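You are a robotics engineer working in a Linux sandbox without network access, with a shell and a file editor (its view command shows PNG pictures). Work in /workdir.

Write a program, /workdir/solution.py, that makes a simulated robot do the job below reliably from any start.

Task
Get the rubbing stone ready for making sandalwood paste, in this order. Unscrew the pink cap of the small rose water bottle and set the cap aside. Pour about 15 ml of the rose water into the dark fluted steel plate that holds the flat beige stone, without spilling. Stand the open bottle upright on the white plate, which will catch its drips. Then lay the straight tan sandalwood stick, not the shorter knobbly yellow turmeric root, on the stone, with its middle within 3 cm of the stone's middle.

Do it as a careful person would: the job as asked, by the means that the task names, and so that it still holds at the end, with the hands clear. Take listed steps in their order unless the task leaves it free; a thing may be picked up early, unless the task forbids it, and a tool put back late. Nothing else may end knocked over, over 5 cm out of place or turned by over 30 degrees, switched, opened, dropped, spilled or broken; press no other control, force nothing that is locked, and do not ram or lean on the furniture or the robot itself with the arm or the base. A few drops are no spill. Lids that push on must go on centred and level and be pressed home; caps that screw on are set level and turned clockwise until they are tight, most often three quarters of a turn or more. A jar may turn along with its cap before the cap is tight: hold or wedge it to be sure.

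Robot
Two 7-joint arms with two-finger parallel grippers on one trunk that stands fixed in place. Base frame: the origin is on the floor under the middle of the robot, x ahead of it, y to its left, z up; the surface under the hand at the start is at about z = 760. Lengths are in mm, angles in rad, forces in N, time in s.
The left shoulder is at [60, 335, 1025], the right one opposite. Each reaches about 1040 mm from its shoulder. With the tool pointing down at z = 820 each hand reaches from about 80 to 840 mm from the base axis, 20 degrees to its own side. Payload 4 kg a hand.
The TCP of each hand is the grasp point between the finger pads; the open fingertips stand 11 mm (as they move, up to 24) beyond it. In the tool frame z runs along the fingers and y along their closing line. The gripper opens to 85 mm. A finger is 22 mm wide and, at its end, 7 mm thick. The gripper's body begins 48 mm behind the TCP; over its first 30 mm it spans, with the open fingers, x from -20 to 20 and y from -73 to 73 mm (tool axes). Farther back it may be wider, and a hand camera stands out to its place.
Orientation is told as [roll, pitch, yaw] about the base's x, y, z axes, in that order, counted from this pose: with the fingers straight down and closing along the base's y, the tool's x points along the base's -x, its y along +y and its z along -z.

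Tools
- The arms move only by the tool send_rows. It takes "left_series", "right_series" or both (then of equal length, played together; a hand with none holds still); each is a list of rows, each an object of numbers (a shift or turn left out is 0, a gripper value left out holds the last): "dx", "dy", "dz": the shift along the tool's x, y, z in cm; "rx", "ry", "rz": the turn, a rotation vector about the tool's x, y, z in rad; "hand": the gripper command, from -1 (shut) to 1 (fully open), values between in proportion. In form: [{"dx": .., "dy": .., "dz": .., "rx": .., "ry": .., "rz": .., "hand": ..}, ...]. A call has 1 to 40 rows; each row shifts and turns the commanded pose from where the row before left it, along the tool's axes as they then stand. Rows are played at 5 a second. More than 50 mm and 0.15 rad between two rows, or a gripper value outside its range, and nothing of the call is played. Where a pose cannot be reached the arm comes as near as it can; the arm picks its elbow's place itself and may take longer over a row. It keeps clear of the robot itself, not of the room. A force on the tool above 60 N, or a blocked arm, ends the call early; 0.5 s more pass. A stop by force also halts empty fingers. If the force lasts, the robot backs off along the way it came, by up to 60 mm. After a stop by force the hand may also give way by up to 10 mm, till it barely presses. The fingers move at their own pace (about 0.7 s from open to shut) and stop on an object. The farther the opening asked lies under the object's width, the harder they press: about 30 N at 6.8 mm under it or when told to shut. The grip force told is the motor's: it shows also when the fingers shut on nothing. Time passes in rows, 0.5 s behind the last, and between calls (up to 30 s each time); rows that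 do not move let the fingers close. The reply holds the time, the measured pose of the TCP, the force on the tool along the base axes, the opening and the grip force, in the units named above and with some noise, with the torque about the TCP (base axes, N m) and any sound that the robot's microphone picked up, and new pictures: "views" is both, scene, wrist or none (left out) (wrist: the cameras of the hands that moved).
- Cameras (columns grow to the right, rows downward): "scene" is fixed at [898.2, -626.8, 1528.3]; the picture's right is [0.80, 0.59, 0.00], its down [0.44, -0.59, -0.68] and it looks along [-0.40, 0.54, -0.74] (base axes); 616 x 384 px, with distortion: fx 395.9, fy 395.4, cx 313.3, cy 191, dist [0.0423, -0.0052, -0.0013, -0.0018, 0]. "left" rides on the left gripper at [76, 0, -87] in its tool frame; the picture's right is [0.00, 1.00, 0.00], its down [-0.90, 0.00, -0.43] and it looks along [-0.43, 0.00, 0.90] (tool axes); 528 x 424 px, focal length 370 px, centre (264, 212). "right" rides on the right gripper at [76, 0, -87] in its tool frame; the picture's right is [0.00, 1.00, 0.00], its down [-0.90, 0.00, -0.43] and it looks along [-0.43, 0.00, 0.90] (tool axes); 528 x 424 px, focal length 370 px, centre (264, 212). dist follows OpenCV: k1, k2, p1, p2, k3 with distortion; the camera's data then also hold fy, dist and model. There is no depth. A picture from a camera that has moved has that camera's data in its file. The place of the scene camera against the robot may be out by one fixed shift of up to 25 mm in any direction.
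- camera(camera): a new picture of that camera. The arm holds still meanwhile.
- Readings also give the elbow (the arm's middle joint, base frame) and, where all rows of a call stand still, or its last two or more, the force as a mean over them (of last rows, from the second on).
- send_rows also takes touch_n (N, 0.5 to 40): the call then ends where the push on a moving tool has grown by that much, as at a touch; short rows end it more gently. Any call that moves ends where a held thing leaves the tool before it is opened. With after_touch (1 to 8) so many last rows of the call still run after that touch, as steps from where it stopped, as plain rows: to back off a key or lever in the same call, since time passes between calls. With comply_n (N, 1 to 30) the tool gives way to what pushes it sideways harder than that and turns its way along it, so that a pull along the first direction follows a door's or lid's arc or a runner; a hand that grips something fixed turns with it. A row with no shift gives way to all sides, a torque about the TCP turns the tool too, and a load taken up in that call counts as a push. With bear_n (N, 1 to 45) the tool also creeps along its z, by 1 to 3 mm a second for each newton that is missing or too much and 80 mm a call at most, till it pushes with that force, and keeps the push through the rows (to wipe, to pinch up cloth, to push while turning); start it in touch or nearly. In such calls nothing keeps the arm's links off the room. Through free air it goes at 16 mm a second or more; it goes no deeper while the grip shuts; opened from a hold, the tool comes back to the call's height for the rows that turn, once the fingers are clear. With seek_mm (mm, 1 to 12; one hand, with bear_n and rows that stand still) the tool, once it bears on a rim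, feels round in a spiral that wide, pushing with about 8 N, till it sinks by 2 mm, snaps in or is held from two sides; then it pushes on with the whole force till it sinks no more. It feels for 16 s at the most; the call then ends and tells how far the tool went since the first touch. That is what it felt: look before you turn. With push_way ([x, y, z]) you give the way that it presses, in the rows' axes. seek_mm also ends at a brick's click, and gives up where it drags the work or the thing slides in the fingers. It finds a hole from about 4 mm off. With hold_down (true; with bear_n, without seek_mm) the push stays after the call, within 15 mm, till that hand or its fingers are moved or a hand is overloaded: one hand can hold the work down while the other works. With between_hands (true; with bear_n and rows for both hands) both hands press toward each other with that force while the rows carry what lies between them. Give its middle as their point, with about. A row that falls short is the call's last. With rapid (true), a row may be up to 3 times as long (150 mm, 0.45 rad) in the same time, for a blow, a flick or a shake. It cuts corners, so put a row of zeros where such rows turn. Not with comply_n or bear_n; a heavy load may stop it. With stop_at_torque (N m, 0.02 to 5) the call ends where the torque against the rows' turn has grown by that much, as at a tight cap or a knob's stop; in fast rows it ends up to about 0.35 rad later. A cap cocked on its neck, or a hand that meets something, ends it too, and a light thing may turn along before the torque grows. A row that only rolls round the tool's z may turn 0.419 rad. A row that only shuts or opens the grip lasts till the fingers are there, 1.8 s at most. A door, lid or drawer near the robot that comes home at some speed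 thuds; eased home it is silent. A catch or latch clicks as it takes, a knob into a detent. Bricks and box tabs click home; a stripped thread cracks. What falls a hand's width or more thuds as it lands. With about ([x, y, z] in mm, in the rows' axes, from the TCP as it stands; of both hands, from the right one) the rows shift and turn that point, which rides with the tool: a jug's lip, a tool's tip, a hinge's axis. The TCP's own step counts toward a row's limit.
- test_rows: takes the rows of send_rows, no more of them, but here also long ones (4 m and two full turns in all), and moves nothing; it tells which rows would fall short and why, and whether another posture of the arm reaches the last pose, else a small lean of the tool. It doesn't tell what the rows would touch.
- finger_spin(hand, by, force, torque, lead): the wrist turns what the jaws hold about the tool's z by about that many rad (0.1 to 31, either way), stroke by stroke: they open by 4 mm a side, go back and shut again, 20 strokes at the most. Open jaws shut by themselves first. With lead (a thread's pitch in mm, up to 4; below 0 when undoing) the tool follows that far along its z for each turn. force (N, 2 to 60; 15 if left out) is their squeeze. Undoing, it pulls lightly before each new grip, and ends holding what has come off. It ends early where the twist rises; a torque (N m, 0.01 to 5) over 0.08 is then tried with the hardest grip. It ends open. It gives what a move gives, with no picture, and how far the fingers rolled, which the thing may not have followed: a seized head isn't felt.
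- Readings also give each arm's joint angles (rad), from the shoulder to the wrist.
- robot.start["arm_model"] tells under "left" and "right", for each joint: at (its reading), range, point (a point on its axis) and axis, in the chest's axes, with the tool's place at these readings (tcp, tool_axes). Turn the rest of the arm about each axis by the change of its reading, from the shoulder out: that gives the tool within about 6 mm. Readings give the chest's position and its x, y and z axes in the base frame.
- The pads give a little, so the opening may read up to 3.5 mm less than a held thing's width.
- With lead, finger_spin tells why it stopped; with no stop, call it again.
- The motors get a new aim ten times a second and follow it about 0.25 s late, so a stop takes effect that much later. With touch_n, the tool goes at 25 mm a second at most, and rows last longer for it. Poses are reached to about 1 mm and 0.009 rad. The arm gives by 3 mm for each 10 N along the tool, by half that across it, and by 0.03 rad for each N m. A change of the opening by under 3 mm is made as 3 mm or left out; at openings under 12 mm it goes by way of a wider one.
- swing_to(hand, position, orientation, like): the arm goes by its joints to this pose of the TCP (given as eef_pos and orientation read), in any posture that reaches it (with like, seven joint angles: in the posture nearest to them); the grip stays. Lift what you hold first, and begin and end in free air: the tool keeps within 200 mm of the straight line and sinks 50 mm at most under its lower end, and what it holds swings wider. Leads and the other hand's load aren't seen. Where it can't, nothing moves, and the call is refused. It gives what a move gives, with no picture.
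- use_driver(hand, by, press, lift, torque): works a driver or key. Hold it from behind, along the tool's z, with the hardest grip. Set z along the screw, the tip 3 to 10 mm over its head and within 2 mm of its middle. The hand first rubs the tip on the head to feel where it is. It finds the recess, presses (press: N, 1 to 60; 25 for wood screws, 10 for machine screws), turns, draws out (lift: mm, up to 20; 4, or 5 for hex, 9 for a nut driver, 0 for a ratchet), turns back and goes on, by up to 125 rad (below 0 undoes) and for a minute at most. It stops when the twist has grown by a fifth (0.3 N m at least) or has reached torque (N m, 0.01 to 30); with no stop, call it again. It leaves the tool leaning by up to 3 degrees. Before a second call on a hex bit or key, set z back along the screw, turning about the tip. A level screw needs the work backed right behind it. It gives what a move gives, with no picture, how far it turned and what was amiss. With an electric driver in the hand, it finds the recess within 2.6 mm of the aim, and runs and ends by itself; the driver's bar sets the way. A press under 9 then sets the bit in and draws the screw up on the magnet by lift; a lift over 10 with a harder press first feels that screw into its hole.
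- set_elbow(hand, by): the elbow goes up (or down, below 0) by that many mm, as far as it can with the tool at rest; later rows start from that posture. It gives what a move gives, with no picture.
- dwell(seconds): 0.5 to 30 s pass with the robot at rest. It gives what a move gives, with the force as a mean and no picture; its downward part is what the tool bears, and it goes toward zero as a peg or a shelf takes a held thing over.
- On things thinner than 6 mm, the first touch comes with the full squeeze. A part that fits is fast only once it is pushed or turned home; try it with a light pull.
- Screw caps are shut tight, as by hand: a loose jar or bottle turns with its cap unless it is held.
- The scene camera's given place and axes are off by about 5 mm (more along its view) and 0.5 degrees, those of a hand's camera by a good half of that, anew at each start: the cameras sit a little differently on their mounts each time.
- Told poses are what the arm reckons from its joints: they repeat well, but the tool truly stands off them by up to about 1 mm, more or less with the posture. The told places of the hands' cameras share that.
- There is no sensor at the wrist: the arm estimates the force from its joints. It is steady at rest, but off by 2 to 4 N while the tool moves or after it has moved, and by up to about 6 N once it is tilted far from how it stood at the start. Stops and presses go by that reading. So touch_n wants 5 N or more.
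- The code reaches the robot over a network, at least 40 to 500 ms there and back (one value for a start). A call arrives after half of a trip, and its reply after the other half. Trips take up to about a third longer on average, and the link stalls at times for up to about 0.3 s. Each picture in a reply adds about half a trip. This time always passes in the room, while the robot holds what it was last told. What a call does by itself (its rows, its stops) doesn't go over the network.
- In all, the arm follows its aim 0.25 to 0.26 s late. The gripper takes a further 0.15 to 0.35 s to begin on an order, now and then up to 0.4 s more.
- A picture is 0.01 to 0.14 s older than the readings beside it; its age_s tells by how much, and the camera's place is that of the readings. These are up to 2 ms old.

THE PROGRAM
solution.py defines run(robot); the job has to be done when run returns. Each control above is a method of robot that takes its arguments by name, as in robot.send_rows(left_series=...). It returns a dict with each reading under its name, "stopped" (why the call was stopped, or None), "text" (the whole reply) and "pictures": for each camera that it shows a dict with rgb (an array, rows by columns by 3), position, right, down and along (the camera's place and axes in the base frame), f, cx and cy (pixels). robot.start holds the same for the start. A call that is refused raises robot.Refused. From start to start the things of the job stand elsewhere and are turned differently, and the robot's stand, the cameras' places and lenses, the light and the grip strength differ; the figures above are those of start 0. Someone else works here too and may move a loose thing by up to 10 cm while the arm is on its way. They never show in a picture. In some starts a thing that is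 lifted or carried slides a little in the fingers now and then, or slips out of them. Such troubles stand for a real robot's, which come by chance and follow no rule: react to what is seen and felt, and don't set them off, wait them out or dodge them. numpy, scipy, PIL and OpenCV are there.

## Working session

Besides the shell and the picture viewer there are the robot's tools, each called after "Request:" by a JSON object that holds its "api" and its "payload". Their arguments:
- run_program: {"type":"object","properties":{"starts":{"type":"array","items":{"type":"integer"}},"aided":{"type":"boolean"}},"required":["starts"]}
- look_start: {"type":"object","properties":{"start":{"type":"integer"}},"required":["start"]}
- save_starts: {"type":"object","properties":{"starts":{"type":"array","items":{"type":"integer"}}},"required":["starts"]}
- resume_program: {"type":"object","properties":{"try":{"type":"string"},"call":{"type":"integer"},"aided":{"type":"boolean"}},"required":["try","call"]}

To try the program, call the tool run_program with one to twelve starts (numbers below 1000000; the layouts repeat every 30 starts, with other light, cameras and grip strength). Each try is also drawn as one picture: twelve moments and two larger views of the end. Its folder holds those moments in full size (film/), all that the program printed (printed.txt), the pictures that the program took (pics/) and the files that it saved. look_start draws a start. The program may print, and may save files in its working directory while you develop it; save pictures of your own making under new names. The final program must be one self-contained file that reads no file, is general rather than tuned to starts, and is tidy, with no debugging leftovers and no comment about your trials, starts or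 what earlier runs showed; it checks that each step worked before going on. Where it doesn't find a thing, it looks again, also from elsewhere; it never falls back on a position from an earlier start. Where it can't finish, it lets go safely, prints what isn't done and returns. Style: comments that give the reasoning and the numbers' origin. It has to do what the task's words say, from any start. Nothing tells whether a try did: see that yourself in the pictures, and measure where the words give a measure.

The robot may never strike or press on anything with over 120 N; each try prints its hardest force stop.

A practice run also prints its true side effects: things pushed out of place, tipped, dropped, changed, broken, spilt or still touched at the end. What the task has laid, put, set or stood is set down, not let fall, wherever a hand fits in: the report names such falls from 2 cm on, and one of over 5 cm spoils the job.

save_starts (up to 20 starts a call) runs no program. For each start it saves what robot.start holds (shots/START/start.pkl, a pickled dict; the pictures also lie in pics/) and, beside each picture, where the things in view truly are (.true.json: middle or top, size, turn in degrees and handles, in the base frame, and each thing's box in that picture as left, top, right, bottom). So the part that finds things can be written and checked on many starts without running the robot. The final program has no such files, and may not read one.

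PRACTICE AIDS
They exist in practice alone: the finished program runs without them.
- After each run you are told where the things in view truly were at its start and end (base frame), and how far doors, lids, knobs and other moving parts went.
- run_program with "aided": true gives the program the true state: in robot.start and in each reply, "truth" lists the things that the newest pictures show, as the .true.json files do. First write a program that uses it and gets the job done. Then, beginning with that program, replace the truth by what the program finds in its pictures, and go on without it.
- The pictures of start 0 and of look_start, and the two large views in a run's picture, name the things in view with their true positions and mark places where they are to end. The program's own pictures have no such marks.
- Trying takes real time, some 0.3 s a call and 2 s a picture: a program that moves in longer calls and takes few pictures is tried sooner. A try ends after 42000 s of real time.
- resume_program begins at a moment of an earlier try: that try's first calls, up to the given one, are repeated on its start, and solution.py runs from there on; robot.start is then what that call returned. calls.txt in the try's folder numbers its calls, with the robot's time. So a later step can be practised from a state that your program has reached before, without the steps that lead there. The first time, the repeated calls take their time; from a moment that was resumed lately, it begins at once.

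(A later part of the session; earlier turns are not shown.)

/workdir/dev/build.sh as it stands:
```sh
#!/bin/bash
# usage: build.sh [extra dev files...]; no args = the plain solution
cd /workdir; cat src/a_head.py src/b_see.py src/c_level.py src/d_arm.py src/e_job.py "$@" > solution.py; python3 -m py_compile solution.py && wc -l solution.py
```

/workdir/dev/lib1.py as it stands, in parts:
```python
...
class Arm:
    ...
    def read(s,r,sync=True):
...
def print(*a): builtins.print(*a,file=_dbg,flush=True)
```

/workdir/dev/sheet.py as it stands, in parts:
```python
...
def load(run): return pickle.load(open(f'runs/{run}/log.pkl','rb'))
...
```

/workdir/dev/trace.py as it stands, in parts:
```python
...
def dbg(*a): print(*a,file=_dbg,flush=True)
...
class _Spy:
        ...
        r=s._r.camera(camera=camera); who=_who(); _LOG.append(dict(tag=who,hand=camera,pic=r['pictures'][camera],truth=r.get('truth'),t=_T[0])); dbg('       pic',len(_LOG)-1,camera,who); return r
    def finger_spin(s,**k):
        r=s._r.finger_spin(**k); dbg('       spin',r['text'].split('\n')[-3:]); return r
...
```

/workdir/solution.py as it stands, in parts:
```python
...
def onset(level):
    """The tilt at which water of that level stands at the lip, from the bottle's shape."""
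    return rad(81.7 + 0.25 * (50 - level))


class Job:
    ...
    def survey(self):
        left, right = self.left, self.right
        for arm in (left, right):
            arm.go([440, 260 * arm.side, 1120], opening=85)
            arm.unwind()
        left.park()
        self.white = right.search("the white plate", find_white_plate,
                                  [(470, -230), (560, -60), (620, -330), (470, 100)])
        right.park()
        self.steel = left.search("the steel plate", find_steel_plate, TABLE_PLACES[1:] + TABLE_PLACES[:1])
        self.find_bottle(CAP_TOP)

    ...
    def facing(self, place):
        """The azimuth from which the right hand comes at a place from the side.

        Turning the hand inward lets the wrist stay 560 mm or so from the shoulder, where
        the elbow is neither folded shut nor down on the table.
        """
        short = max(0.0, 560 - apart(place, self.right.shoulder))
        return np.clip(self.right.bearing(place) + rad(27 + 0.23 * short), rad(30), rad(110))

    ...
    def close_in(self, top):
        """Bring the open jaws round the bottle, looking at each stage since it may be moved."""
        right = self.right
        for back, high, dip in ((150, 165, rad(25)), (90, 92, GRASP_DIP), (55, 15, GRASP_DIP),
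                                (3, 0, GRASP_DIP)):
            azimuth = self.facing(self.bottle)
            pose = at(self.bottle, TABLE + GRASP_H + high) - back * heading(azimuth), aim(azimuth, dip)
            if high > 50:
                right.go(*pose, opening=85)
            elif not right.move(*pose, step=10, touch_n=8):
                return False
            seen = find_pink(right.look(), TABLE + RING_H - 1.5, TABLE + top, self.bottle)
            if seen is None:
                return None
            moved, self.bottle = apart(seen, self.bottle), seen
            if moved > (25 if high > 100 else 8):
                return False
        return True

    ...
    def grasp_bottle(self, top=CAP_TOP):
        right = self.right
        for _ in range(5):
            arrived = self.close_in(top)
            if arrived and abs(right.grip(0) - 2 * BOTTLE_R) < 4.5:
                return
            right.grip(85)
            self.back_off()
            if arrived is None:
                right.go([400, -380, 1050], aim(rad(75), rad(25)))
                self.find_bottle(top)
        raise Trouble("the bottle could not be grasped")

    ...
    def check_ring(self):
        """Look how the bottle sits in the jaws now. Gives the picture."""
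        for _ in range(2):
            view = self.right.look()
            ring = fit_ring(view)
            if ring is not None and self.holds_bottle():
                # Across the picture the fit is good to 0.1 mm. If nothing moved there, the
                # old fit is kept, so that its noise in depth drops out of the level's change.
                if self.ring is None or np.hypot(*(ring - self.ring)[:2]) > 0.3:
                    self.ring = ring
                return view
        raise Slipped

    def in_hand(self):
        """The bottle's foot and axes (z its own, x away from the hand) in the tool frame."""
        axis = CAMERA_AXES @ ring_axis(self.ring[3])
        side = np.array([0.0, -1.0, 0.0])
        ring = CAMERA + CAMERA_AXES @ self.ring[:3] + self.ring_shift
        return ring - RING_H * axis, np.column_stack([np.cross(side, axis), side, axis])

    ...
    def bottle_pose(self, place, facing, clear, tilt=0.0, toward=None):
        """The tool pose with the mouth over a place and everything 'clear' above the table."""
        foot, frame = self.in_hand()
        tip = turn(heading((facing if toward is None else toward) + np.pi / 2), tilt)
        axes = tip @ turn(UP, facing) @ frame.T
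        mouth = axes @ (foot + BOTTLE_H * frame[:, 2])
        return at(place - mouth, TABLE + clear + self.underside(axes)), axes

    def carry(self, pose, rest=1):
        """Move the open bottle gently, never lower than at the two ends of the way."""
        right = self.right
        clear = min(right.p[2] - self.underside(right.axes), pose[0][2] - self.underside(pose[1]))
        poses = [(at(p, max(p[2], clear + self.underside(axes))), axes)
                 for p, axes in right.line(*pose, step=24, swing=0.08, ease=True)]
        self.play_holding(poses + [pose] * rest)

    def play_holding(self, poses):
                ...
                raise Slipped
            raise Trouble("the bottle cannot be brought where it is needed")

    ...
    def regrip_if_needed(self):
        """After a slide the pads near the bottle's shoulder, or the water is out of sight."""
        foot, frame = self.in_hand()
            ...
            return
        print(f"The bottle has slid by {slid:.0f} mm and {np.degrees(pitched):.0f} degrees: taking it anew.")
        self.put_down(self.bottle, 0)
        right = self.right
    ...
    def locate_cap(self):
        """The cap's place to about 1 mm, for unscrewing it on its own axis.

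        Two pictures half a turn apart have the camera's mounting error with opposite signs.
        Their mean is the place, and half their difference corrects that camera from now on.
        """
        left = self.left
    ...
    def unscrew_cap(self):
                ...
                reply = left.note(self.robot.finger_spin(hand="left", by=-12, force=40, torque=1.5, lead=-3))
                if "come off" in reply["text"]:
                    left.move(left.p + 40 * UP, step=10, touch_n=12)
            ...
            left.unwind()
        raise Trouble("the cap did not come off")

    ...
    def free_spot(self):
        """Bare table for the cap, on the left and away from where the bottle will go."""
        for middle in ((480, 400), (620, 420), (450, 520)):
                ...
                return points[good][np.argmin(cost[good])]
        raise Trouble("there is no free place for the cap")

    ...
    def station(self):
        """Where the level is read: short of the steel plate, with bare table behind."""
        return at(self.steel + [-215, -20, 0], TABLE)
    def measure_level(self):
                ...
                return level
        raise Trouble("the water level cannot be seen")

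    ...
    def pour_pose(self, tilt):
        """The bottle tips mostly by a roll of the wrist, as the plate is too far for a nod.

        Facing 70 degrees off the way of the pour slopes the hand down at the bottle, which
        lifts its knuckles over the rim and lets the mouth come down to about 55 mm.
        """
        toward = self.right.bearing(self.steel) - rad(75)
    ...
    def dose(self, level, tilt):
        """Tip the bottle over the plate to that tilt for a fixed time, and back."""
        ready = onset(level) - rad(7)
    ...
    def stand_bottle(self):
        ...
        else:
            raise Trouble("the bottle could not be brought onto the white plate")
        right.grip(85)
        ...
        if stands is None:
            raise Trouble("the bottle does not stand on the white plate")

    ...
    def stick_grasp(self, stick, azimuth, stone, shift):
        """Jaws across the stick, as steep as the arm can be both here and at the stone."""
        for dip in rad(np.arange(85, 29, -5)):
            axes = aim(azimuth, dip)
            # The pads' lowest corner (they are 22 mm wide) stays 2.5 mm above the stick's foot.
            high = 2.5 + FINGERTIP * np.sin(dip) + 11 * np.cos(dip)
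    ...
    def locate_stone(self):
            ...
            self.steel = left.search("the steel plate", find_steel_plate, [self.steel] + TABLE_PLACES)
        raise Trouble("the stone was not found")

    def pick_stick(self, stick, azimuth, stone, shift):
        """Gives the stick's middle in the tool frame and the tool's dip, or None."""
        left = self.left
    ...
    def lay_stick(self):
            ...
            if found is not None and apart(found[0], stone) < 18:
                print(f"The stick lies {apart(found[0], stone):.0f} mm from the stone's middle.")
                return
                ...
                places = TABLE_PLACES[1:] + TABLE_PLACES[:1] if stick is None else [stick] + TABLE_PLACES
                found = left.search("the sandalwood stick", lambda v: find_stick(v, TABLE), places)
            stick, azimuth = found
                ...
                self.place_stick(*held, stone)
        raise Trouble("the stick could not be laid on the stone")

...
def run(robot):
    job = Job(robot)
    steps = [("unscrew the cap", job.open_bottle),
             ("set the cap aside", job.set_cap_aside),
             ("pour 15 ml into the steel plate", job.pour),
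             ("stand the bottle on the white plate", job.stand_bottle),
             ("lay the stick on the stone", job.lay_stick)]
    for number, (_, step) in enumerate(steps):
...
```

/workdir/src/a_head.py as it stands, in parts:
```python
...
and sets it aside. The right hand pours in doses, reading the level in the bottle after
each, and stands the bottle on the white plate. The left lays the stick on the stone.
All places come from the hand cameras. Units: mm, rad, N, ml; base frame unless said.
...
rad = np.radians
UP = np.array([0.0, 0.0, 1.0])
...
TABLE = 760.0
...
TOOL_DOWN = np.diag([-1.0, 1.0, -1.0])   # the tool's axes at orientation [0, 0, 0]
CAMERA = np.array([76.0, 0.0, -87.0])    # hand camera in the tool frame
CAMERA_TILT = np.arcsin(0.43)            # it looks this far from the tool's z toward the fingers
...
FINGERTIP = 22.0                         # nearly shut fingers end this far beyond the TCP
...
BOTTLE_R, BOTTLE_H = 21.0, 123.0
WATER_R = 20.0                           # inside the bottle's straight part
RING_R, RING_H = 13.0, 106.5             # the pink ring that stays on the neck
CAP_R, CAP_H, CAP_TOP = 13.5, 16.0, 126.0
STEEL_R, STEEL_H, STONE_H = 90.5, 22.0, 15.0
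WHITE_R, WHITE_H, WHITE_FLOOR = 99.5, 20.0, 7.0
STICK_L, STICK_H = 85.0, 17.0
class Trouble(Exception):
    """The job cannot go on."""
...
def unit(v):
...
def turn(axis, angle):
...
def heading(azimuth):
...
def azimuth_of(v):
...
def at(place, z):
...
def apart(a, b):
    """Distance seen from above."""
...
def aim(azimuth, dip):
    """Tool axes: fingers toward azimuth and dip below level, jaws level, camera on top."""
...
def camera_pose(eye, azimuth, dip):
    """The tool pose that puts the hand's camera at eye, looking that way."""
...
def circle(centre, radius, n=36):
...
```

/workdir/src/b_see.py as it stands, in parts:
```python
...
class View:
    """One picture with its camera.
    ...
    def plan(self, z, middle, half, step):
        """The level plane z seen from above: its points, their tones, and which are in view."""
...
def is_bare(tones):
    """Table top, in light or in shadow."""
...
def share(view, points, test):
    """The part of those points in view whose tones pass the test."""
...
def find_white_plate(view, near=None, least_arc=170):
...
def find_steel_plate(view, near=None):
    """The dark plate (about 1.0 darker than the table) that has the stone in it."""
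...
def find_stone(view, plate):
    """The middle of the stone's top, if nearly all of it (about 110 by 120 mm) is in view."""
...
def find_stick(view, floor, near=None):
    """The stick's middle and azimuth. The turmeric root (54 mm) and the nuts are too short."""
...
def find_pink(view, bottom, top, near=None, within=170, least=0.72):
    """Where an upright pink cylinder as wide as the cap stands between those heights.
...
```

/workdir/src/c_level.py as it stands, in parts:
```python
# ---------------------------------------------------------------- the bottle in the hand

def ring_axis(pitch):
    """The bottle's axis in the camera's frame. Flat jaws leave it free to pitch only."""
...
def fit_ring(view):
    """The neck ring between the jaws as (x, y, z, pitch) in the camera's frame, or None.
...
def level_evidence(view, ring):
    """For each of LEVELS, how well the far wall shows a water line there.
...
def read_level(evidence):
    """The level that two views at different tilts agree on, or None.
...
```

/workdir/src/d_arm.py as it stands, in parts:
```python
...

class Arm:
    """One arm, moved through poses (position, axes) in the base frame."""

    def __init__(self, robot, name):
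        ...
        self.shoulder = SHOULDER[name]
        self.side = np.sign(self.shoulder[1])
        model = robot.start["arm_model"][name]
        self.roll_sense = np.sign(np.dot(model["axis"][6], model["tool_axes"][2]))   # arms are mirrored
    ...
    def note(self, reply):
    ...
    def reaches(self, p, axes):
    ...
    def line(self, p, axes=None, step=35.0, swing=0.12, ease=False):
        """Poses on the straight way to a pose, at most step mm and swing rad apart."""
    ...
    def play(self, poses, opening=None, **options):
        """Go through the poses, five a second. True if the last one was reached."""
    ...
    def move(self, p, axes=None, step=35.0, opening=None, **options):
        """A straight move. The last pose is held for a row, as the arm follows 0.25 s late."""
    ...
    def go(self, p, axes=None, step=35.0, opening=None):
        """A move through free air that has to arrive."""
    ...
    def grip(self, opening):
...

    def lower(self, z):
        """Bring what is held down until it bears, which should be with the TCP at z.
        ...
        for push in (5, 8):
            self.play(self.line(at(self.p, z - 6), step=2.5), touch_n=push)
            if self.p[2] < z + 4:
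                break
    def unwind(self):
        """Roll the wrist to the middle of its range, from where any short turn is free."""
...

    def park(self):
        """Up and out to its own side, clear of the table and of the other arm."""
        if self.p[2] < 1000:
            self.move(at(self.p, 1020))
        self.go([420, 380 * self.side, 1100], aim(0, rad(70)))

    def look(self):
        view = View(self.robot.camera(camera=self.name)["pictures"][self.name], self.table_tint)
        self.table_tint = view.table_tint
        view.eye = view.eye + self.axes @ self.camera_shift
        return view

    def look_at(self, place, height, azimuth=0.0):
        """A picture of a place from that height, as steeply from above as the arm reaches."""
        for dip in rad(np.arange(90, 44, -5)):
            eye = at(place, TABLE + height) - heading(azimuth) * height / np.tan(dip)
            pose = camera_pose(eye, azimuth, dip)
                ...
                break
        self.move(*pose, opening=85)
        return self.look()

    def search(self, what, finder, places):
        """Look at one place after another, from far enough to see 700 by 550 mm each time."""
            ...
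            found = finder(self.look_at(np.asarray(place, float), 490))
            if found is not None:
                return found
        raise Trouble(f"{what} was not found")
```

```bash
cd /workdir && cp -r src src_v1 && python3 - <<'E'
import re
p='src/d_arm.py'; s=open(p).read()
s=s.replace('''class Arm:
    """One arm''','''# Rest poses, clear of the table and of the other arm, each with the posture (joint angles)
# that its work starts from. The left works from above, with its upper arm well off the
# upright, where joints 1 and 3 would wind up against each other. The right works from the
# side, which needs its wrist bent the other way than at the start.
REST = {"left": ([600, 520, 1060], aim(rad(20), rad(80)), [-0.7, 0.6, -0.8, 1.1, 0.5, 1.4, -0.3]),
        "right": ([420, -400, 1080], aim(rad(60), rad(25)), [-0.5, 0.5, 0.3, 1.8, 2.1, -1.6, -0.6])}


class Arm:
    """One arm''')
s=s.replace('''        self.side = np.sign(self.shoulder[1])
''','')
a=s.index('    def park(self):'); b=s.index('    def look(self):')
s=s[:a]+'''    def park(self):
        """Go to the rest pose by the joints, which also restores the posture."""
        p, axes, posture = REST[self.name]
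        angles = Rotation.from_matrix(axes @ TOOL_DOWN.T).as_euler("xyz").tolist()
        if self.p[2] < 1000:
            self.move(at(self.p, 1020))
        for nudge in ([0, 0, 0], [30, 130, 0], [-30, 60, 40]):
            try:
                self.note(self.robot.swing_to(hand=self.name, position=np.add(p, nudge).tolist(),
                                              orientation=angles, like=posture))
                return
            except self.robot.Refused:
                self.move((self.p + p) / 2 + 20 * UP)
        raise Trouble(f"the {self.name} arm cannot get to its rest pose")

'''+s[b:]
s=s.replace('''        self.move(*pose, opening=85)
        return self.look()
''','''        if not self.move(*pose, opening=85):
            self.park()
            self.move(*pose, opening=85)
        return self.look()
''')
s=s.replace('''            if found is not None:
                return found
        raise Trouble(f"{what} was not found")''','''            if found is not None:
                self.park()
                return found
        raise Trouble(f"{what} was not found")''')
s=s.replace('''    def lower(self, z):''','''    def feel_down(self, z, push, step=2.5):
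        """Go down slowly toward z, till the push on the tool has grown by that much."""
        self.play(self.line(at(self.p, z), step=step), touch_n=push)

    def lower(self, z):''')
s=s.replace('''            self.play(self.line(at(self.p, z - 6), step=2.5), touch_n=push)
''','''            self.feel_down(z - 6, push)
''')
open(p,'w').write(s)
E
cat > src/e_job.py <<'E'
# ---------------------------------------------------------------- the job

WANTED_ML = 15.0
ML_PER_MM = np.pi * WATER_R ** 2 / 1000

# The side grasp. At 64 mm the pads are on the straight part and the camera sees the water
# over the label. A dip of 14 degrees keeps the gripper's body 27 mm off the table.
GRASP_H, GRASP_DIP = 64.0, rad(14)
CARRY_H = 42.0             # clears the plates (22 mm) and small bowls, even after a slide
POUR_CLEAR = STEEL_H + 8   # as low as the rim allows: a short fall does not splash
CAP_GRIP = FINGERTIP + 3   # TCP over the cap's lower edge: the fingertips stay 3 mm clear

# Outer corners of the gripper around the bottle, and of its camera, in the tool frame.
GRIPPER = np.array([(x, side * y, z) for side in (1, -1) for xs, y, z in (
    ((-11, 11), 28, 22), ((-11, 11), 36, 0), ((-16, 16), 51, -27), ((-20, 20), 70, -70),
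    ((-57,), 22, -78), ((-57,), 22, -115), ((88,), 14, -87)) for x in xs], float)
CAMERA_AXES = np.column_stack([[0, 1, 0], [-np.cos(CAMERA_TILT), 0, -np.sin(CAMERA_TILT)],
                               [-np.sin(CAMERA_TILT), 0, np.cos(CAMERA_TILT)]])

# Places to look at, which together cover the table within reach.
TABLE_PLACES = [(740, 130), (500, 70), (740, -150), (470, -170), (470, 250), (650, 380), (860, 0)]

# Dosing, calibrated for this bottle's neck and a hold of 3.8 s: the water starts to run
# LEAD past the tilt at which it stands at the lip, and each further degree takes 3.3 mm.
LEAD, TILT_PER_MM = rad(2.75), rad(1 / 3.3)


def onset(level):
    """The tilt at which water of that level stands at the lip, from the bottle's shape."""
    return rad(81.7 + 0.25 * (50 - level))


class Slipped(Trouble):
    """The bottle no longer sits in the jaws."""


class Job:
    def __init__(self, robot):
        self.robot = robot
        self.left, self.right = Arm(robot, "left"), Arm(robot, "right")
        self.bottle = self.steel = self.white = None   # where they were last seen
        self.spot = None                               # where the cap is to go
        self.capped = True
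        self.ring = None                               # the bottle in the hand, see fit_ring
        self.ring_shift = None                         # corrects that for the camera's mount
        self.full = None                               # the water's level before any pouring

    # ---- finding things

    def survey(self):
        left, right = self.left, self.right
        left.park()
        right.go([440, -260, 1120], opening=85)
        right.unwind()
        self.white = right.search("the white plate", find_white_plate,
                                  [(470, -230), (560, -60), (620, -330), (470, 100)])
        self.steel = left.search("the steel plate", find_steel_plate, TABLE_PLACES)
        self.find_bottle()
        self.spot = self.free_spot()
        left.park()

    def standing(self, place):
        """The bottle's foot if it stands at that place."""
        return at(place, TABLE + (WHITE_FLOOR if apart(place, self.white) < 70 else 0))

    def see_bottle(self, view, near, within):
        """The standing bottle, by its cap or its bare ring. The thin ring matches less well."""
        top, least = (CAP_TOP, 0.72) if self.capped else (RING_H + 1.5, 0.6)
        foot = TABLE if near is None else near[2]
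        seen = find_pink(view, foot + RING_H - 1.5, foot + top, near, within, least)
        return None if seen is None else self.standing(seen)

    def find_bottle(self):
        first = TABLE_PLACES[1] if self.bottle is None else self.bottle
        self.bottle = self.left.search("the bottle", lambda v: self.see_bottle(v, self.bottle, 150),
                                       [first] + TABLE_PLACES)

    def free_spot(self):
        """Bare table for the cap, on the left and away from where the bottle will go."""
        for middle in ((480, 400), (620, 420), (450, 520)):
            middle = at(middle, TABLE)
            view = self.left.look_at(middle, 400)
            points, tones, seen = view.plan(TABLE, middle, 240, 4.0)
            room = 4 * ndimage.distance_transform_edt(np.pad(is_bare(tones) & seen, 1))[1:-1, 1:-1]
            good = room > 55
            for place, keep in ((self.bottle, 180), (self.station(), 200)):
                good &= np.linalg.norm(points - at(place, TABLE), axis=2) > keep
            good &= np.linalg.norm(points - at(self.left.shoulder, TABLE), axis=2) < 620
            if good.any():
                cost = np.linalg.norm(points - middle, axis=2) - 2 * np.minimum(room, 100)
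                return points[good][np.argmin(cost[good])]
        raise Trouble("there is no free place for the cap")

    # ---- taking the bottle and letting it go

    def facing(self, place):
        """The azimuth from which the right hand comes at a place from the side.

        Turning the hand inward lets the wrist stay 560 mm or so from the shoulder, where
        the elbow is neither folded shut nor down on the table.
        """
        short = max(0.0, 560 - apart(place, self.right.shoulder))
        return np.clip(self.right.bearing(place) + rad(27 + 0.23 * short), rad(30), rad(110))

    def close_in(self):
        """Bring the open jaws round the bottle, looking at each stage since it may be moved.

        Gives True once they are there, False if the bottle is elsewhere, None if unseen.
        """
        right = self.right
        for back, high, dip in ((150, 165, rad(25)), (90, 92, GRASP_DIP), (55, 15, GRASP_DIP),
                                (3, 0, GRASP_DIP)):
            azimuth = self.facing(self.bottle)
            pose = self.bottle + (GRASP_H + high) * UP - back * heading(azimuth), aim(azimuth, dip)
            if high > 50:
                right.go(*pose, opening=85)
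            elif not right.move(*pose, step=10, touch_n=8):
                return False
            seen = self.see_bottle(right.look(), self.bottle, 150)
            if seen is None:
                return None if high > 100 else False
            moved, self.bottle = apart(seen, self.bottle), seen
            if moved > (25 if high > 100 else 8):
                return False
        return True

    def back_off(self):
        """Open the right hand and draw it away from the bottle, then up over its top."""
        right = self.right
        right.grip(85)
        if right.p[2] < TABLE + BOTTLE_H + 25:
            right.move(right.p - 55 * heading(azimuth_of(right.axes[:, 2])) + 15 * UP, step=15)
        right.go(at(right.p, max(right.p[2], TABLE + 230)))

    def grasp_bottle(self):
        for _ in range(6):
            arrived = self.close_in()
            if arrived and abs(self.right.grip(0) - 2 * BOTTLE_R) < 4.5:
                return
            self.back_off()
            if arrived is None:
                self.right.park()
                self.find_bottle()
        raise Trouble("the bottle could not be grasped")

    def holds_bottle(self):
        """By its body or, after a slip, by its 22 mm neck."""
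        return 15 < self.right.width < 2 * BOTTLE_R + 5

    def release_bottle(self):
        """Stand the bottle down by touch alone, however it hangs in the jaws, and let go."""
        right = self.right
        right.grip(0)
        axis = UP if self.ring is None else right.axes @ CAMERA_AXES @ ring_axis(self.ring[3])
        if self.holds_bottle() and axis[2] < np.cos(rad(7)):
            # Righted first, and high enough to hang by its neck, it goes back where it stood.
            high, azimuth = TABLE + BOTTLE_H + 30, self.facing(self.bottle)
            if right.move(at(right.p, high), aim(azimuth, GRASP_DIP), step=20):
                right.move(at(self.bottle, high), step=20)
        self.bottle = self.standing(right.p)
        if self.holds_bottle():
            right.feel_down(self.bottle[2] + GRASP_H - 15, 6)
        self.back_off()

    def with_bottle(self, action):
        """Do something with the open bottle, which is taken anew whenever it slips."""
        for _ in range(5):
            try:
                if not self.holds_bottle():
                    self.grasp_bottle()
                self.lift()
                return action()
            except Slipped:
                print("The bottle has slipped in the jaws: standing it down and taking it anew.")
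                self.release_bottle()
        raise Trouble("the bottle keeps slipping")

    # ---- the bottle in the hand

    def check_ring(self):
        """Look how the bottle sits in the jaws now. Gives the picture."""
        for _ in range(2):
            view = self.right.look()
            ring = fit_ring(view)
            if ring is not None and abs(self.right.width - 2 * BOTTLE_R) < 5:
                # Across the picture the fit is good to 0.1 mm. If nothing moved there, the
                # old fit is kept, so that its noise in depth drops out of the level's change.
                if self.ring is None or np.hypot(*(ring - self.ring)[:2]) > 0.3:
                    self.ring = ring
                return view
        raise Slipped("the bottle is not seen between the jaws")

    def in_hand(self):
        """The bottle's foot and axes (z its own, x away from the hand) in the tool frame."""
        axis = CAMERA_AXES @ ring_axis(self.ring[3])
        side = np.array([0.0, -1.0, 0.0])
        ring = CAMERA + CAMERA_AXES @ self.ring[:3] + self.ring_shift
        return ring - RING_H * axis, np.column_stack([np.cross(side, axis), side, axis])

    def underside(self, axes):
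        """How far the lowest point of gripper and bottle (straight for 84 mm) lies under the TCP."""
        foot, frame = self.in_hand()
        body = np.vstack([circle(h * UP, BOTTLE_R, 16) for h in (0, 84)]) @ frame.T + foot
        return -(np.vstack([body, GRIPPER]) @ axes[2]).min()

    def bottle_pose(self, place, facing, clear, tilt=0.0, toward=None):
        """The tool pose with the mouth over a place and everything 'clear' above the table."""
        foot, frame = self.in_hand()
        tip = turn(heading((facing if toward is None else toward) + np.pi / 2), tilt)
        axes = tip @ turn(UP, facing) @ frame.T
        mouth = axes @ (foot + BOTTLE_H * frame[:, 2])
        return at(place - mouth, TABLE + clear + self.underside(axes)), axes

    def play_holding(self, poses):
        if not self.right.play(poses):
            if self.right.stopped or not self.holds_bottle():
                raise Slipped(self.right.stopped)
            raise Trouble("the bottle cannot be brought where it is needed")

    def carry(self, pose, rest=1):
        """Move the open bottle gently, never lower than at the two ends of the way."""
        right = self.right
        clear = min(right.p[2] - self.underside(right.axes), pose[0][2] - self.underside(pose[1]))
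        poses = [(at(p, max(p[2], clear + self.underside(axes))), axes)
                 for p, axes in right.line(*pose, step=24, swing=0.08, ease=True)]
        self.play_holding(poses + [pose] * rest)

    def lift(self):
        right = self.right
        self.check_ring()
        self.carry((at(right.p, TABLE + CARRY_H + self.underside(right.axes)), right.axes))
        self.check_ring()

    def put_down(self, foot):
        """Stand the held bottle there, upright as it sits just now. The jaws stay shut."""
        facing, floor = self.facing(foot), foot[2] - TABLE
        for clear in (CARRY_H, floor + 22):
            self.carry(self.bottle_pose(foot, facing, clear))
            self.check_ring()
        p, axes = self.bottle_pose(foot, facing, floor)
        self.carry((p + 14 * UP, axes))
        self.right.lower(p[2])

    def regrip_if_needed(self):
        """After a slide the pads near the bottle's shoulder, or the water is out of sight."""
        right = self.right
        foot, frame = self.in_hand()
        slid = -foot @ frame[:, 2] - GRASP_H
        pitched = np.arcsin(-frame[2, 2]) - GRASP_DIP
        if abs(slid) < 7 and abs(pitched) < rad(5):
            return
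        print(f"The bottle has slid by {slid:.0f} mm and {np.degrees(pitched):.0f} degrees: taking it anew.")
        self.put_down(self.bottle)
        right.grip(60)
        azimuth = self.facing(self.bottle)
        right.move(self.bottle + GRASP_H * UP - 3 * heading(azimuth), aim(azimuth, GRASP_DIP), step=8)
        right.grip(0)
        self.lift()

    # ---- the cap

    def locate_cap(self):
        """The cap's place to about 1 mm, for unscrewing it on its own axis.

        Two pictures half a turn apart have the camera's mounting error with opposite signs.
        Their mean is the place, and half their difference corrects that camera from now on.
        """
        left = self.left
        bearing = left.bearing(self.bottle)
        left.go(self.bottle + 290 * UP, aim(bearing, rad(90)), opening=55)
        seen = []
        for yaw in (-np.pi / 2, np.pi / 2):
            left.go(left.p, aim(bearing, rad(90)))
            left.go(self.bottle + 225 * UP, aim(bearing + yaw, rad(90)))
            seen.append(self.see_bottle(left.look(), self.bottle, 20))
        if seen[0] is not None and seen[1] is not None:
            self.bottle = (seen[0] + seen[1]) / 2
            left.camera_shift = left.camera_shift + left.axes.T @ (self.bottle - seen[1])
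        left.go(self.bottle + 190 * UP, aim(bearing, rad(90)), opening=44)

    def holds_cap(self):
        """Across its 27 mm or, if it was picked up lying, across its 16."""
        return CAP_H - 4 < self.left.width < 2 * CAP_R + 4

    def twist_off(self):
        """Turn the cap anticlockwise (its pitch is 3 mm) till it is free, and lift it clear."""
        left = self.left
        for _ in range(3):
            reply = left.note(self.robot.finger_spin(hand="left", by=-12, force=40, torque=1.5, lead=-3))
            if "come off" in reply["text"]:
                return left.move(left.p + 50 * UP, step=10, touch_n=12) and self.holds_cap()
        return False

    def unscrew_cap(self):
        left, right = self.left, self.right
        self.survey()
        self.grasp_bottle()
        self.locate_cap()
        for _ in range(4):
            left.move(self.bottle + (CAP_TOP - CAP_H + CAP_GRIP) * UP, step=10, touch_n=10)
            left.grip(0)
            if not (self.holds_cap() and self.twist_off()):
                left.grip(44)
                left.go(self.bottle + 190 * UP)
                left.unwind()
            if self.see_bottle(right.look(), self.bottle, 20) is None:
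                break
        else:
            raise Trouble("the cap did not come off")
        self.capped = False
        # The bottle still stands where it was measured from above, which ties the right
        # camera's readings of the bare ring to the right hand.
        right.grip(0)
        self.check_ring()
        ring = right.axes.T @ (self.bottle + RING_H * UP - right.p)
        self.ring_shift = ring - CAMERA - CAMERA_AXES @ self.ring[:3]

    def fetch_cap(self):
        """Pick up a cap that has slipped out. The right hand makes room for that."""
        left = self.left
        print("The cap is not in the fingers: looking for it.")
        if self.holds_bottle():
            self.back_off()
            self.right.park()
        cap = left.search("the cap", find_cap, [left.p] + TABLE_PLACES)
        # Next to the bottle, a lean of 20 degrees keeps the gripper's body off it.
        near = apart(cap, self.bottle) < 130
        axes = aim(azimuth_of(cap - self.bottle), rad(110)) if near else aim(left.bearing(cap), rad(90))
        for back in (200, 90):
            left.go(cap + CAP_GRIP * UP - back * axes[:, 2], axes, opening=50)
            cap = find_cap(left.look(), cap)
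            if cap is None:
                return
        left.move(cap + CAP_GRIP * UP, step=10, touch_n=8)
        left.grip(0)
        left.move(left.p - 170 * axes[:, 2], step=20)

    def set_cap_aside(self):
        left = self.left
        for _ in range(4):
            if not self.holds_cap():
                self.fetch_cap()
            left.unwind()
            axes = turn(UP, left.bearing(self.spot) - azimuth_of(left.axes[:, 0])) @ left.axes
            if all(self.holds_cap() and left.move(at(self.spot, z), axes, step=25)
                   for z in (left.p[2], TABLE + 55)):
                left.lower(TABLE + CAP_GRIP)
                left.grip(50)
                left.go(at(self.spot, TABLE + 130))
                if find_cap(left.look(), self.spot) is not None:
                    return
            left.grip(left.width if self.holds_cap() else 50)
        raise Trouble("the cap could not be set aside")

    # ---- pouring

    def station(self):
        """Where the level is read: short of the steel plate, with bare table behind."""
        return at(self.steel + [-215, -20, 0], TABLE)

    def measure_level(self):
        """The height of the water in the bottle, from two readings that agree."""
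        levels = []
        for attempt, tilts in enumerate(((0, 22), (28, 8), (-6, 14), (18, 0))):
            place = self.station() + attempt // 2 * np.array([-30, -40, 0])
            self.regrip_if_needed()
            evidence = []
            for tilt in tilts:
                # A second at rest lets the water settle.
                self.carry(self.bottle_pose(place, rad(70), CARRY_H, rad(tilt)), rest=6)
                view = self.check_ring()
                evidence.append(level_evidence(view, self.ring))
            level = read_level(evidence)
            if level is not None:
                for other in levels:
                    if abs(level - other) < 2:
                        return (level + other) / 2
                levels.append(level)
        if len(levels) != 1:
            raise Trouble("the water level cannot be seen")
        return levels[0]

    def watch_steel_plate(self):
        """How far the plate has moved. The left hand looks from its side, out of the way."""
        eye = at(self.steel + [-150, 210, 0], TABLE + 390)
        self.left.move(*camera_pose(eye, rad(-50), rad(58)), opening=85)
        seen = find_steel_plate(self.left.look(), self.steel)
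        if seen is None:
            seen = self.left.search("the steel plate", find_steel_plate, [self.steel] + TABLE_PLACES)
        moved, self.steel = apart(seen, self.steel), seen
        return moved

    def pour_pose(self, tilt):
        """The bottle tips mostly by a roll of the wrist, as the plate is too far for a nod.

        Facing 70 degrees off the way of the pour slopes the hand down at the bottle, which
        lifts its knuckles over the rim and lets the mouth come down to about 55 mm.
        """
        toward = self.right.bearing(self.steel) - rad(75)
        clear = np.interp(tilt, rad([55, 70]), [CARRY_H, POUR_CLEAR])
        return self.bottle_pose(self.steel, toward + rad(70), clear, tilt, toward)

    def dose(self, level, tilt):
        """Tip the bottle over the plate to that tilt for a fixed time, and back."""
        ready = onset(level) - rad(7)
        self.watch_steel_plate()
        for _ in range(4):
            self.carry(self.pour_pose(rad(50)))
            self.check_ring()
            self.play_holding([self.pour_pose(t) for t in np.linspace(rad(50), ready, 12)])
            self.check_ring()
            if self.watch_steel_plate() < 12:
                break
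        else:
            raise Trouble("the steel plate does not stay in one place")
        self.carry(self.pour_pose(ready))
        # One call, so that the network has no say in how long the water runs.
        tilts = np.r_[np.linspace(ready, tilt, 13), np.full(19, tilt), np.linspace(tilt, ready - rad(8), 8)]
        self.play_holding([self.pour_pose(t) for t in tilts])
        # The last drop gets time to fall while the mouth is still over the plate.
        self.carry(self.pour_pose(rad(50)), rest=6)
        self.check_ring()

    def pour(self):
        """Dose till the level has fallen by 15 ml, less 2 at most. A short dose adds to the lead."""
        level = self.measure_level()
        self.full = self.full or level
        lead, doses = LEAD, 0
        while (poured := (self.full - level) * ML_PER_MM) < WANTED_ML - 2:
            if doses == 6:
                raise Trouble(f"only {poured:.0f} ml came out")
            fall = (WANTED_ML + 0.5 - poured) / ML_PER_MM
            tilt = onset(level) + lead + fall * TILT_PER_MM
            self.dose(level, tilt)
            before, level = level, self.measure_level()
            print(f"Tilted to {np.degrees(tilt):.1f} degrees: the level went from {before:.1f} to {level:.1f} mm.")
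            lead += 0.7 * (fall - (before - level)) * TILT_PER_MM
            doses += 1
        print(f"Poured {poured:.1f} ml.")

    # ---- standing the bottle on the white plate

    def bring_to_white_plate(self):
        """The right camera sees the plate past the bottle, both on the way and once it stands."""
        self.left.park()
        for _ in range(4):
            facing = self.facing(self.white)
            self.carry(self.bottle_pose(self.white - 110 * heading(facing), facing, CARRY_H + 30, rad(15)))
            seen = find_white_plate(self.check_ring(), self.white, 100)
            if seen is None:
                self.white = self.left.search("the white plate", find_white_plate, [self.white] + TABLE_PLACES)
                continue
            self.white = seen
            self.put_down(self.standing(seen))
            seen = find_white_plate(self.check_ring(), self.white, 60)
            if seen is not None and apart(seen, self.white) < 25:
                self.bottle = self.standing(self.white)
                return
            self.lift()
        raise Trouble("the bottle could not be brought onto the white plate")

    def stand_bottle(self):
        right = self.right
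        for _ in range(3):
            self.with_bottle(self.bring_to_white_plate)
            self.back_off()
            facing = self.facing(self.bottle)
            right.go(self.bottle + 230 * UP - 120 * heading(facing), aim(facing, rad(25)))
            seen = self.see_bottle(right.look(), self.bottle, 45)
            right.park()
            if seen is None:
                self.find_bottle()
            if apart(self.bottle, self.white) < 45:
                return
        raise Trouble("the bottle does not stand on the white plate")

    # ---- the stick

    def stick_grasp(self, stick, azimuth, stone, shift):
        """Jaws across the stick, as steep as the arm can be both here and at the stone."""
        for dip in rad(np.arange(85, 29, -5)):
            axes = aim(azimuth, dip)
            # The pads' lowest corner (they are 22 mm wide) stays 2.5 mm above the stick's foot.
            high = 2.5 + FINGERTIP * np.sin(dip) + 11 * np.cos(dip)
            p = stick + high * UP + (shift - (high - STICK_H / 2) / np.tan(dip)) * heading(azimuth)
            there = stone + p - stick + 40 * UP, aim(self.left.bearing(stone), dip)
            if all(self.left.reaches(*pose) for pose in ((p, axes), (p + 50 * UP, axes), there)):
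                break
        return p, axes, dip

    def locate_stone(self):
        left = self.left
        for height in (300, 300, 360):
            view = left.look_at(self.steel, height, left.bearing(self.steel))
            plate = find_steel_plate(view, self.steel)
            stone = None if plate is None else find_stone(view, plate)
            if stone is not None:
                self.steel = plate
                return stone, view
            self.steel = left.search("the steel plate", find_steel_plate, [self.steel] + TABLE_PLACES)
        raise Trouble("the stone was not found")

    def holds_stick(self):
        return 11 < self.left.width < 25

    def pick_stick(self, stick, azimuth, stone, shift):
        """Gives the stick's middle in the tool frame and the tool's dip, or None."""
        left = self.left
        for back in (110, 45):
            p, axes, dip = self.stick_grasp(stick, azimuth, stone, shift)
            # Fingers 31 mm apart pass the 19 mm stick and still fit in beside a bowl.
            left.go(p - back * unit(axes[:, 2] - 0.5 * UP), axes, opening=50 if back > 50 else 31)
            seen = find_stick(left.look(), stick[2], stick)
            if seen is not None:
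                moved = apart(seen[0], stick)
                stick, azimuth = seen
            if back > 50 and seen is None or seen is not None and moved > 15:
                return None
        p, axes, dip = self.stick_grasp(stick, azimuth, stone, shift)
        left.move(p + 25 * UP, axes, step=15)
        left.move(p, step=5, touch_n=8)
        if left.p[2] < p[2] + 5:
            left.grip(0)
            middle = left.axes.T @ (stick - left.p) * [1, 0, 1]
            if self.holds_stick() and left.move(left.p + 45 * UP, step=12) and self.holds_stick():
                return middle, dip
        left.grip(31)
        left.move(left.p + 60 * UP)
        return None

    def place_stick(self, middle, dip, stone):
        left = self.left
        axes = aim(left.bearing(stone), dip)
        for _ in range(3):
            p = stone - axes @ middle
            left.move(p + 30 * UP, axes, step=22)
            plate = find_steel_plate(left.look(), self.steel)
            if plate is None or apart(plate, self.steel) < 10 or not self.holds_stick():
                break
            stone, self.steel = stone + plate - self.steel, plate
        if self.holds_stick():
            left.lower(p[2])
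        left.grip(36)
        left.move(left.p + 60 * UP, step=15)

    def lay_stick(self):
        """Done once the stick is seen within 18 mm, which leaves a margin to the 30 asked."""
        left = self.left
        places = TABLE_PLACES
        shifts = [0, 0, -15, 15, 0, -15, 15]   # where along the stick each try takes hold
        while True:
            stone, view = self.locate_stone()
            found = find_stick(view, stone[2], stone)
            if found is not None and apart(found[0], stone) < 18:
                print(f"The stick lies {apart(found[0], stone):.0f} mm from the stone's middle.")
                return
            if not shifts:
                raise Trouble("the stick could not be laid on the stone")
            if found is None or apart(found[0], self.steel) > STEEL_R:
                found = left.search("the sandalwood stick", lambda v: find_stick(v, TABLE), places)
                places = [found[0]] + TABLE_PLACES
            held = self.pick_stick(*found, stone, shifts.pop(0))
            if held is not None:
                self.place_stick(*held, stone)

    def let_go(self):
        """Put down whatever is still held, and take the hands away."""
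        if self.holds_cap() or self.holds_stick():
            self.left.feel_down(TABLE + FINGERTIP, 6, step=5)
            self.left.grip(44)
        self.left.park()
        if self.holds_bottle():
            self.release_bottle()
        self.right.park()


def run(robot):
    job = Job(robot)
    steps = [("unscrew the cap", job.unscrew_cap),
             ("set the cap aside", job.set_cap_aside),
             ("pour 15 ml into the steel plate", lambda: job.with_bottle(job.pour)),
             ("stand the bottle on the white plate", job.stand_bottle),
             ("lay the stick on the stone", job.lay_stick)]
    try:
        while steps:
            steps[0][1]()
            steps.pop(0)
        print("Done.")
    except (Trouble, robot.Refused) as error:
        print(f"Stopped, as {error}. Not done: " + "; ".join(name for name, _ in steps) + ".")
    try:
        job.let_go()
    except (Trouble, robot.Refused) as error:
        print(f"The hands could not be parked, as {error}.")
E
cat >> src/b_see.py <<'E'
def find_cap(view, near=None):
    """The loose cap on the table. Lying on its side it matches the outline by about 0.65."""
    return find_pink(view, TABLE, TABLE + CAP_H, near, 40, 0.5)


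E
tail -22 src/b_see.py | cat -A | cut -c1-80 | tail -12
python3 - <<'E'
p='/workdir/dev/trace.py'; s=open(p).read()
s=s.replace("    def finger_spin(s,**k):","""    def swing_to(s,**k):
        try: r=s._r.swing_to(**k)
        except Exception as e: dbg('       SWING REFUSED',k['hand'],e); raise
        dbg('%6.1f'%r['time'],k['hand'][0],'swing',np.array(r[k['hand']+'_eef_pos']),'q',np.array(r[k['hand']+'_joint angles']),r.get('stopped') or ''); return r
    def finger_spin(s,**k):""")
open(p,'w').write(s)
E
```

```text
        if near is not None and apart(place, near) > within:$
            continue$
        if match > least and (best is None or match > best[0]):$
            best = match, at(place, TABLE)$
    return best and best[1]$
$
$
def find_cap(view, near=None):$
    """The loose cap on the table. Lying on its side it matches the outline by a
    return find_pink(view, TABLE, TABLE + CAP_H, near, 40, 0.5)$
$
$
```

```bash
cd /workdir && python3 --version && python3 - <<'E'
p='src/e_job.py'; s=open(p).read()
def rep(a,b):
    global s
    assert s.count(a)==1,a
    s=s.replace(a,b)
rep('''        first = TABLE_PLACES[1] if self.bottle is None else self.bottle
        self.bottle = self.left.search("the bottle", lambda v: self.see_bottle(v, self.bottle, 150),
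                                       [first] + TABLE_PLACES)
''','''        first = TABLE_PLACES[1] if self.bottle is None else self.bottle
        within = np.inf if self.capped else 150   # from afar the loose cap could pass for the ring
        self.bottle = self.left.search("the bottle", lambda v: self.see_bottle(v, self.bottle, within),
                                       [first] + TABLE_PLACES)
''')
rep('''            if self.see_bottle(right.look(), self.bottle, 20) is None:
                break
        else:
            raise Trouble("the cap did not come off")
        self.capped = False
        # The bottle still stands where it was measured from above, which ties the right
        # camera's readings of the bare ring to the right hand.
        right.grip(0)
        self.check_ring()
        ring = right.axes.T @ (self.bottle + RING_H * UP - right.p)
        self.ring_shift = ring - CAMERA - CAMERA_AXES @ self.ring[:3]
''','''            right.grip(0)
            view = right.look()
            self.capped = share(view, circle(self.bottle + CAP_TOP * UP, 6), is_pink) > 0.5
            if not self.capped:
                break
        else:
            raise Trouble("the cap did not come off")
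        # The bottle still stands where it was measured from above, which ties the right
        # camera's readings of the bare ring to the right hand.
        ring = fit_ring(view)
        if ring is not None:
            in_tool = right.axes.T @ (self.bottle + RING_H * UP - right.p)
            self.ring_shift = in_tool - CAMERA - CAMERA_AXES @ ring[:3]
''')
rep("self.ring_shift = None                         #","self.ring_shift = np.zeros(3)                  #")
rep("< 2 * CAP_R + 4","< 2 * CAP_R + 3")
rep('''            left.grip(left.width if self.holds_cap() else 50)
''','')
rep('''        if self.holds_bottle():
            self.back_off()
            self.right.park()
        cap = left.search("the cap", find_cap, [left.p] + TABLE_PLACES)
''','''        places = [left.p] + TABLE_PLACES
        if self.holds_bottle():
            left.park()
            self.back_off()
            self.right.park()
        cap = left.search("the cap", find_cap, places)
''')
open(p,'w').write(s)
E
dev/build.sh dev/trace.py
cat > /tmp/t.py <<'E'
import sys; sys.path.insert(0,'dev')
from sheet import *
exec(''.join(open(f'src/{n}.py').read() for n in ('a_head','b_see','c_level')))
np.set_printoptions(precision=1,suppress=True)
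for run,b in (('019_start1',(608.6,174.6)),('019_start11',(522,70)),('019_start8',None),('019_start19',None)):
    L=load(run); tint=View(L[0]['pic']).table_tint
    tr=[t for t in L[7]['truth'] if 'bottle' in str(t.get('name',''))] if L[7]['truth'] else None
    b=at(find_pink(View(L[7]['pic'],tint),TABLE+105,TABLE+126),TABLE)
    for i in (7,10):
        v=View(L[i]['pic'],tint)
        print(run,i,L[i]['tag'],share(v,circle(b+CAP_TOP*UP,6),is_pink),find_pink(v,TABLE+105,TABLE+108,b,150,0.6),b)
E
python3 /tmp/t.py
```

```text
Python 3.13.15
1211 solution.py
019_start1 7 open_bottle/grasp_bottle/close_in 1.0 None [605.9 169.9 760. ]
019_start1 10 unscrew_cap/check_open/check_ring 0.0 [608.5 170.5 760. ] [605.9 169.9 760. ]
019_start11 7 open_bottle/grasp_bottle/close_in 1.0 None [521.7  70.1 760. ]
019_start11 10 unscrew_cap/check_open/check_ring 0.0 [524.1  71.3 760. ] [521.7  70.1 760. ]
019_start8 7 open_bottle/grasp_bottle/close_in 1.0 None [497.8 102.3 760. ]
019_start8 10 unscrew_cap/check_open/check_ring 0.0 [500.8 103.5 760. ] [497.8 102.3 760. ]
019_start19 7 open_bottle/grasp_bottle/close_in 1.0 None [493.6 191.  760. ]
019_start19 10 unscrew_cap/check_open/check_ring 0.0 [492.7 191.9 760. ] [493.6 191.  760. ]
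```

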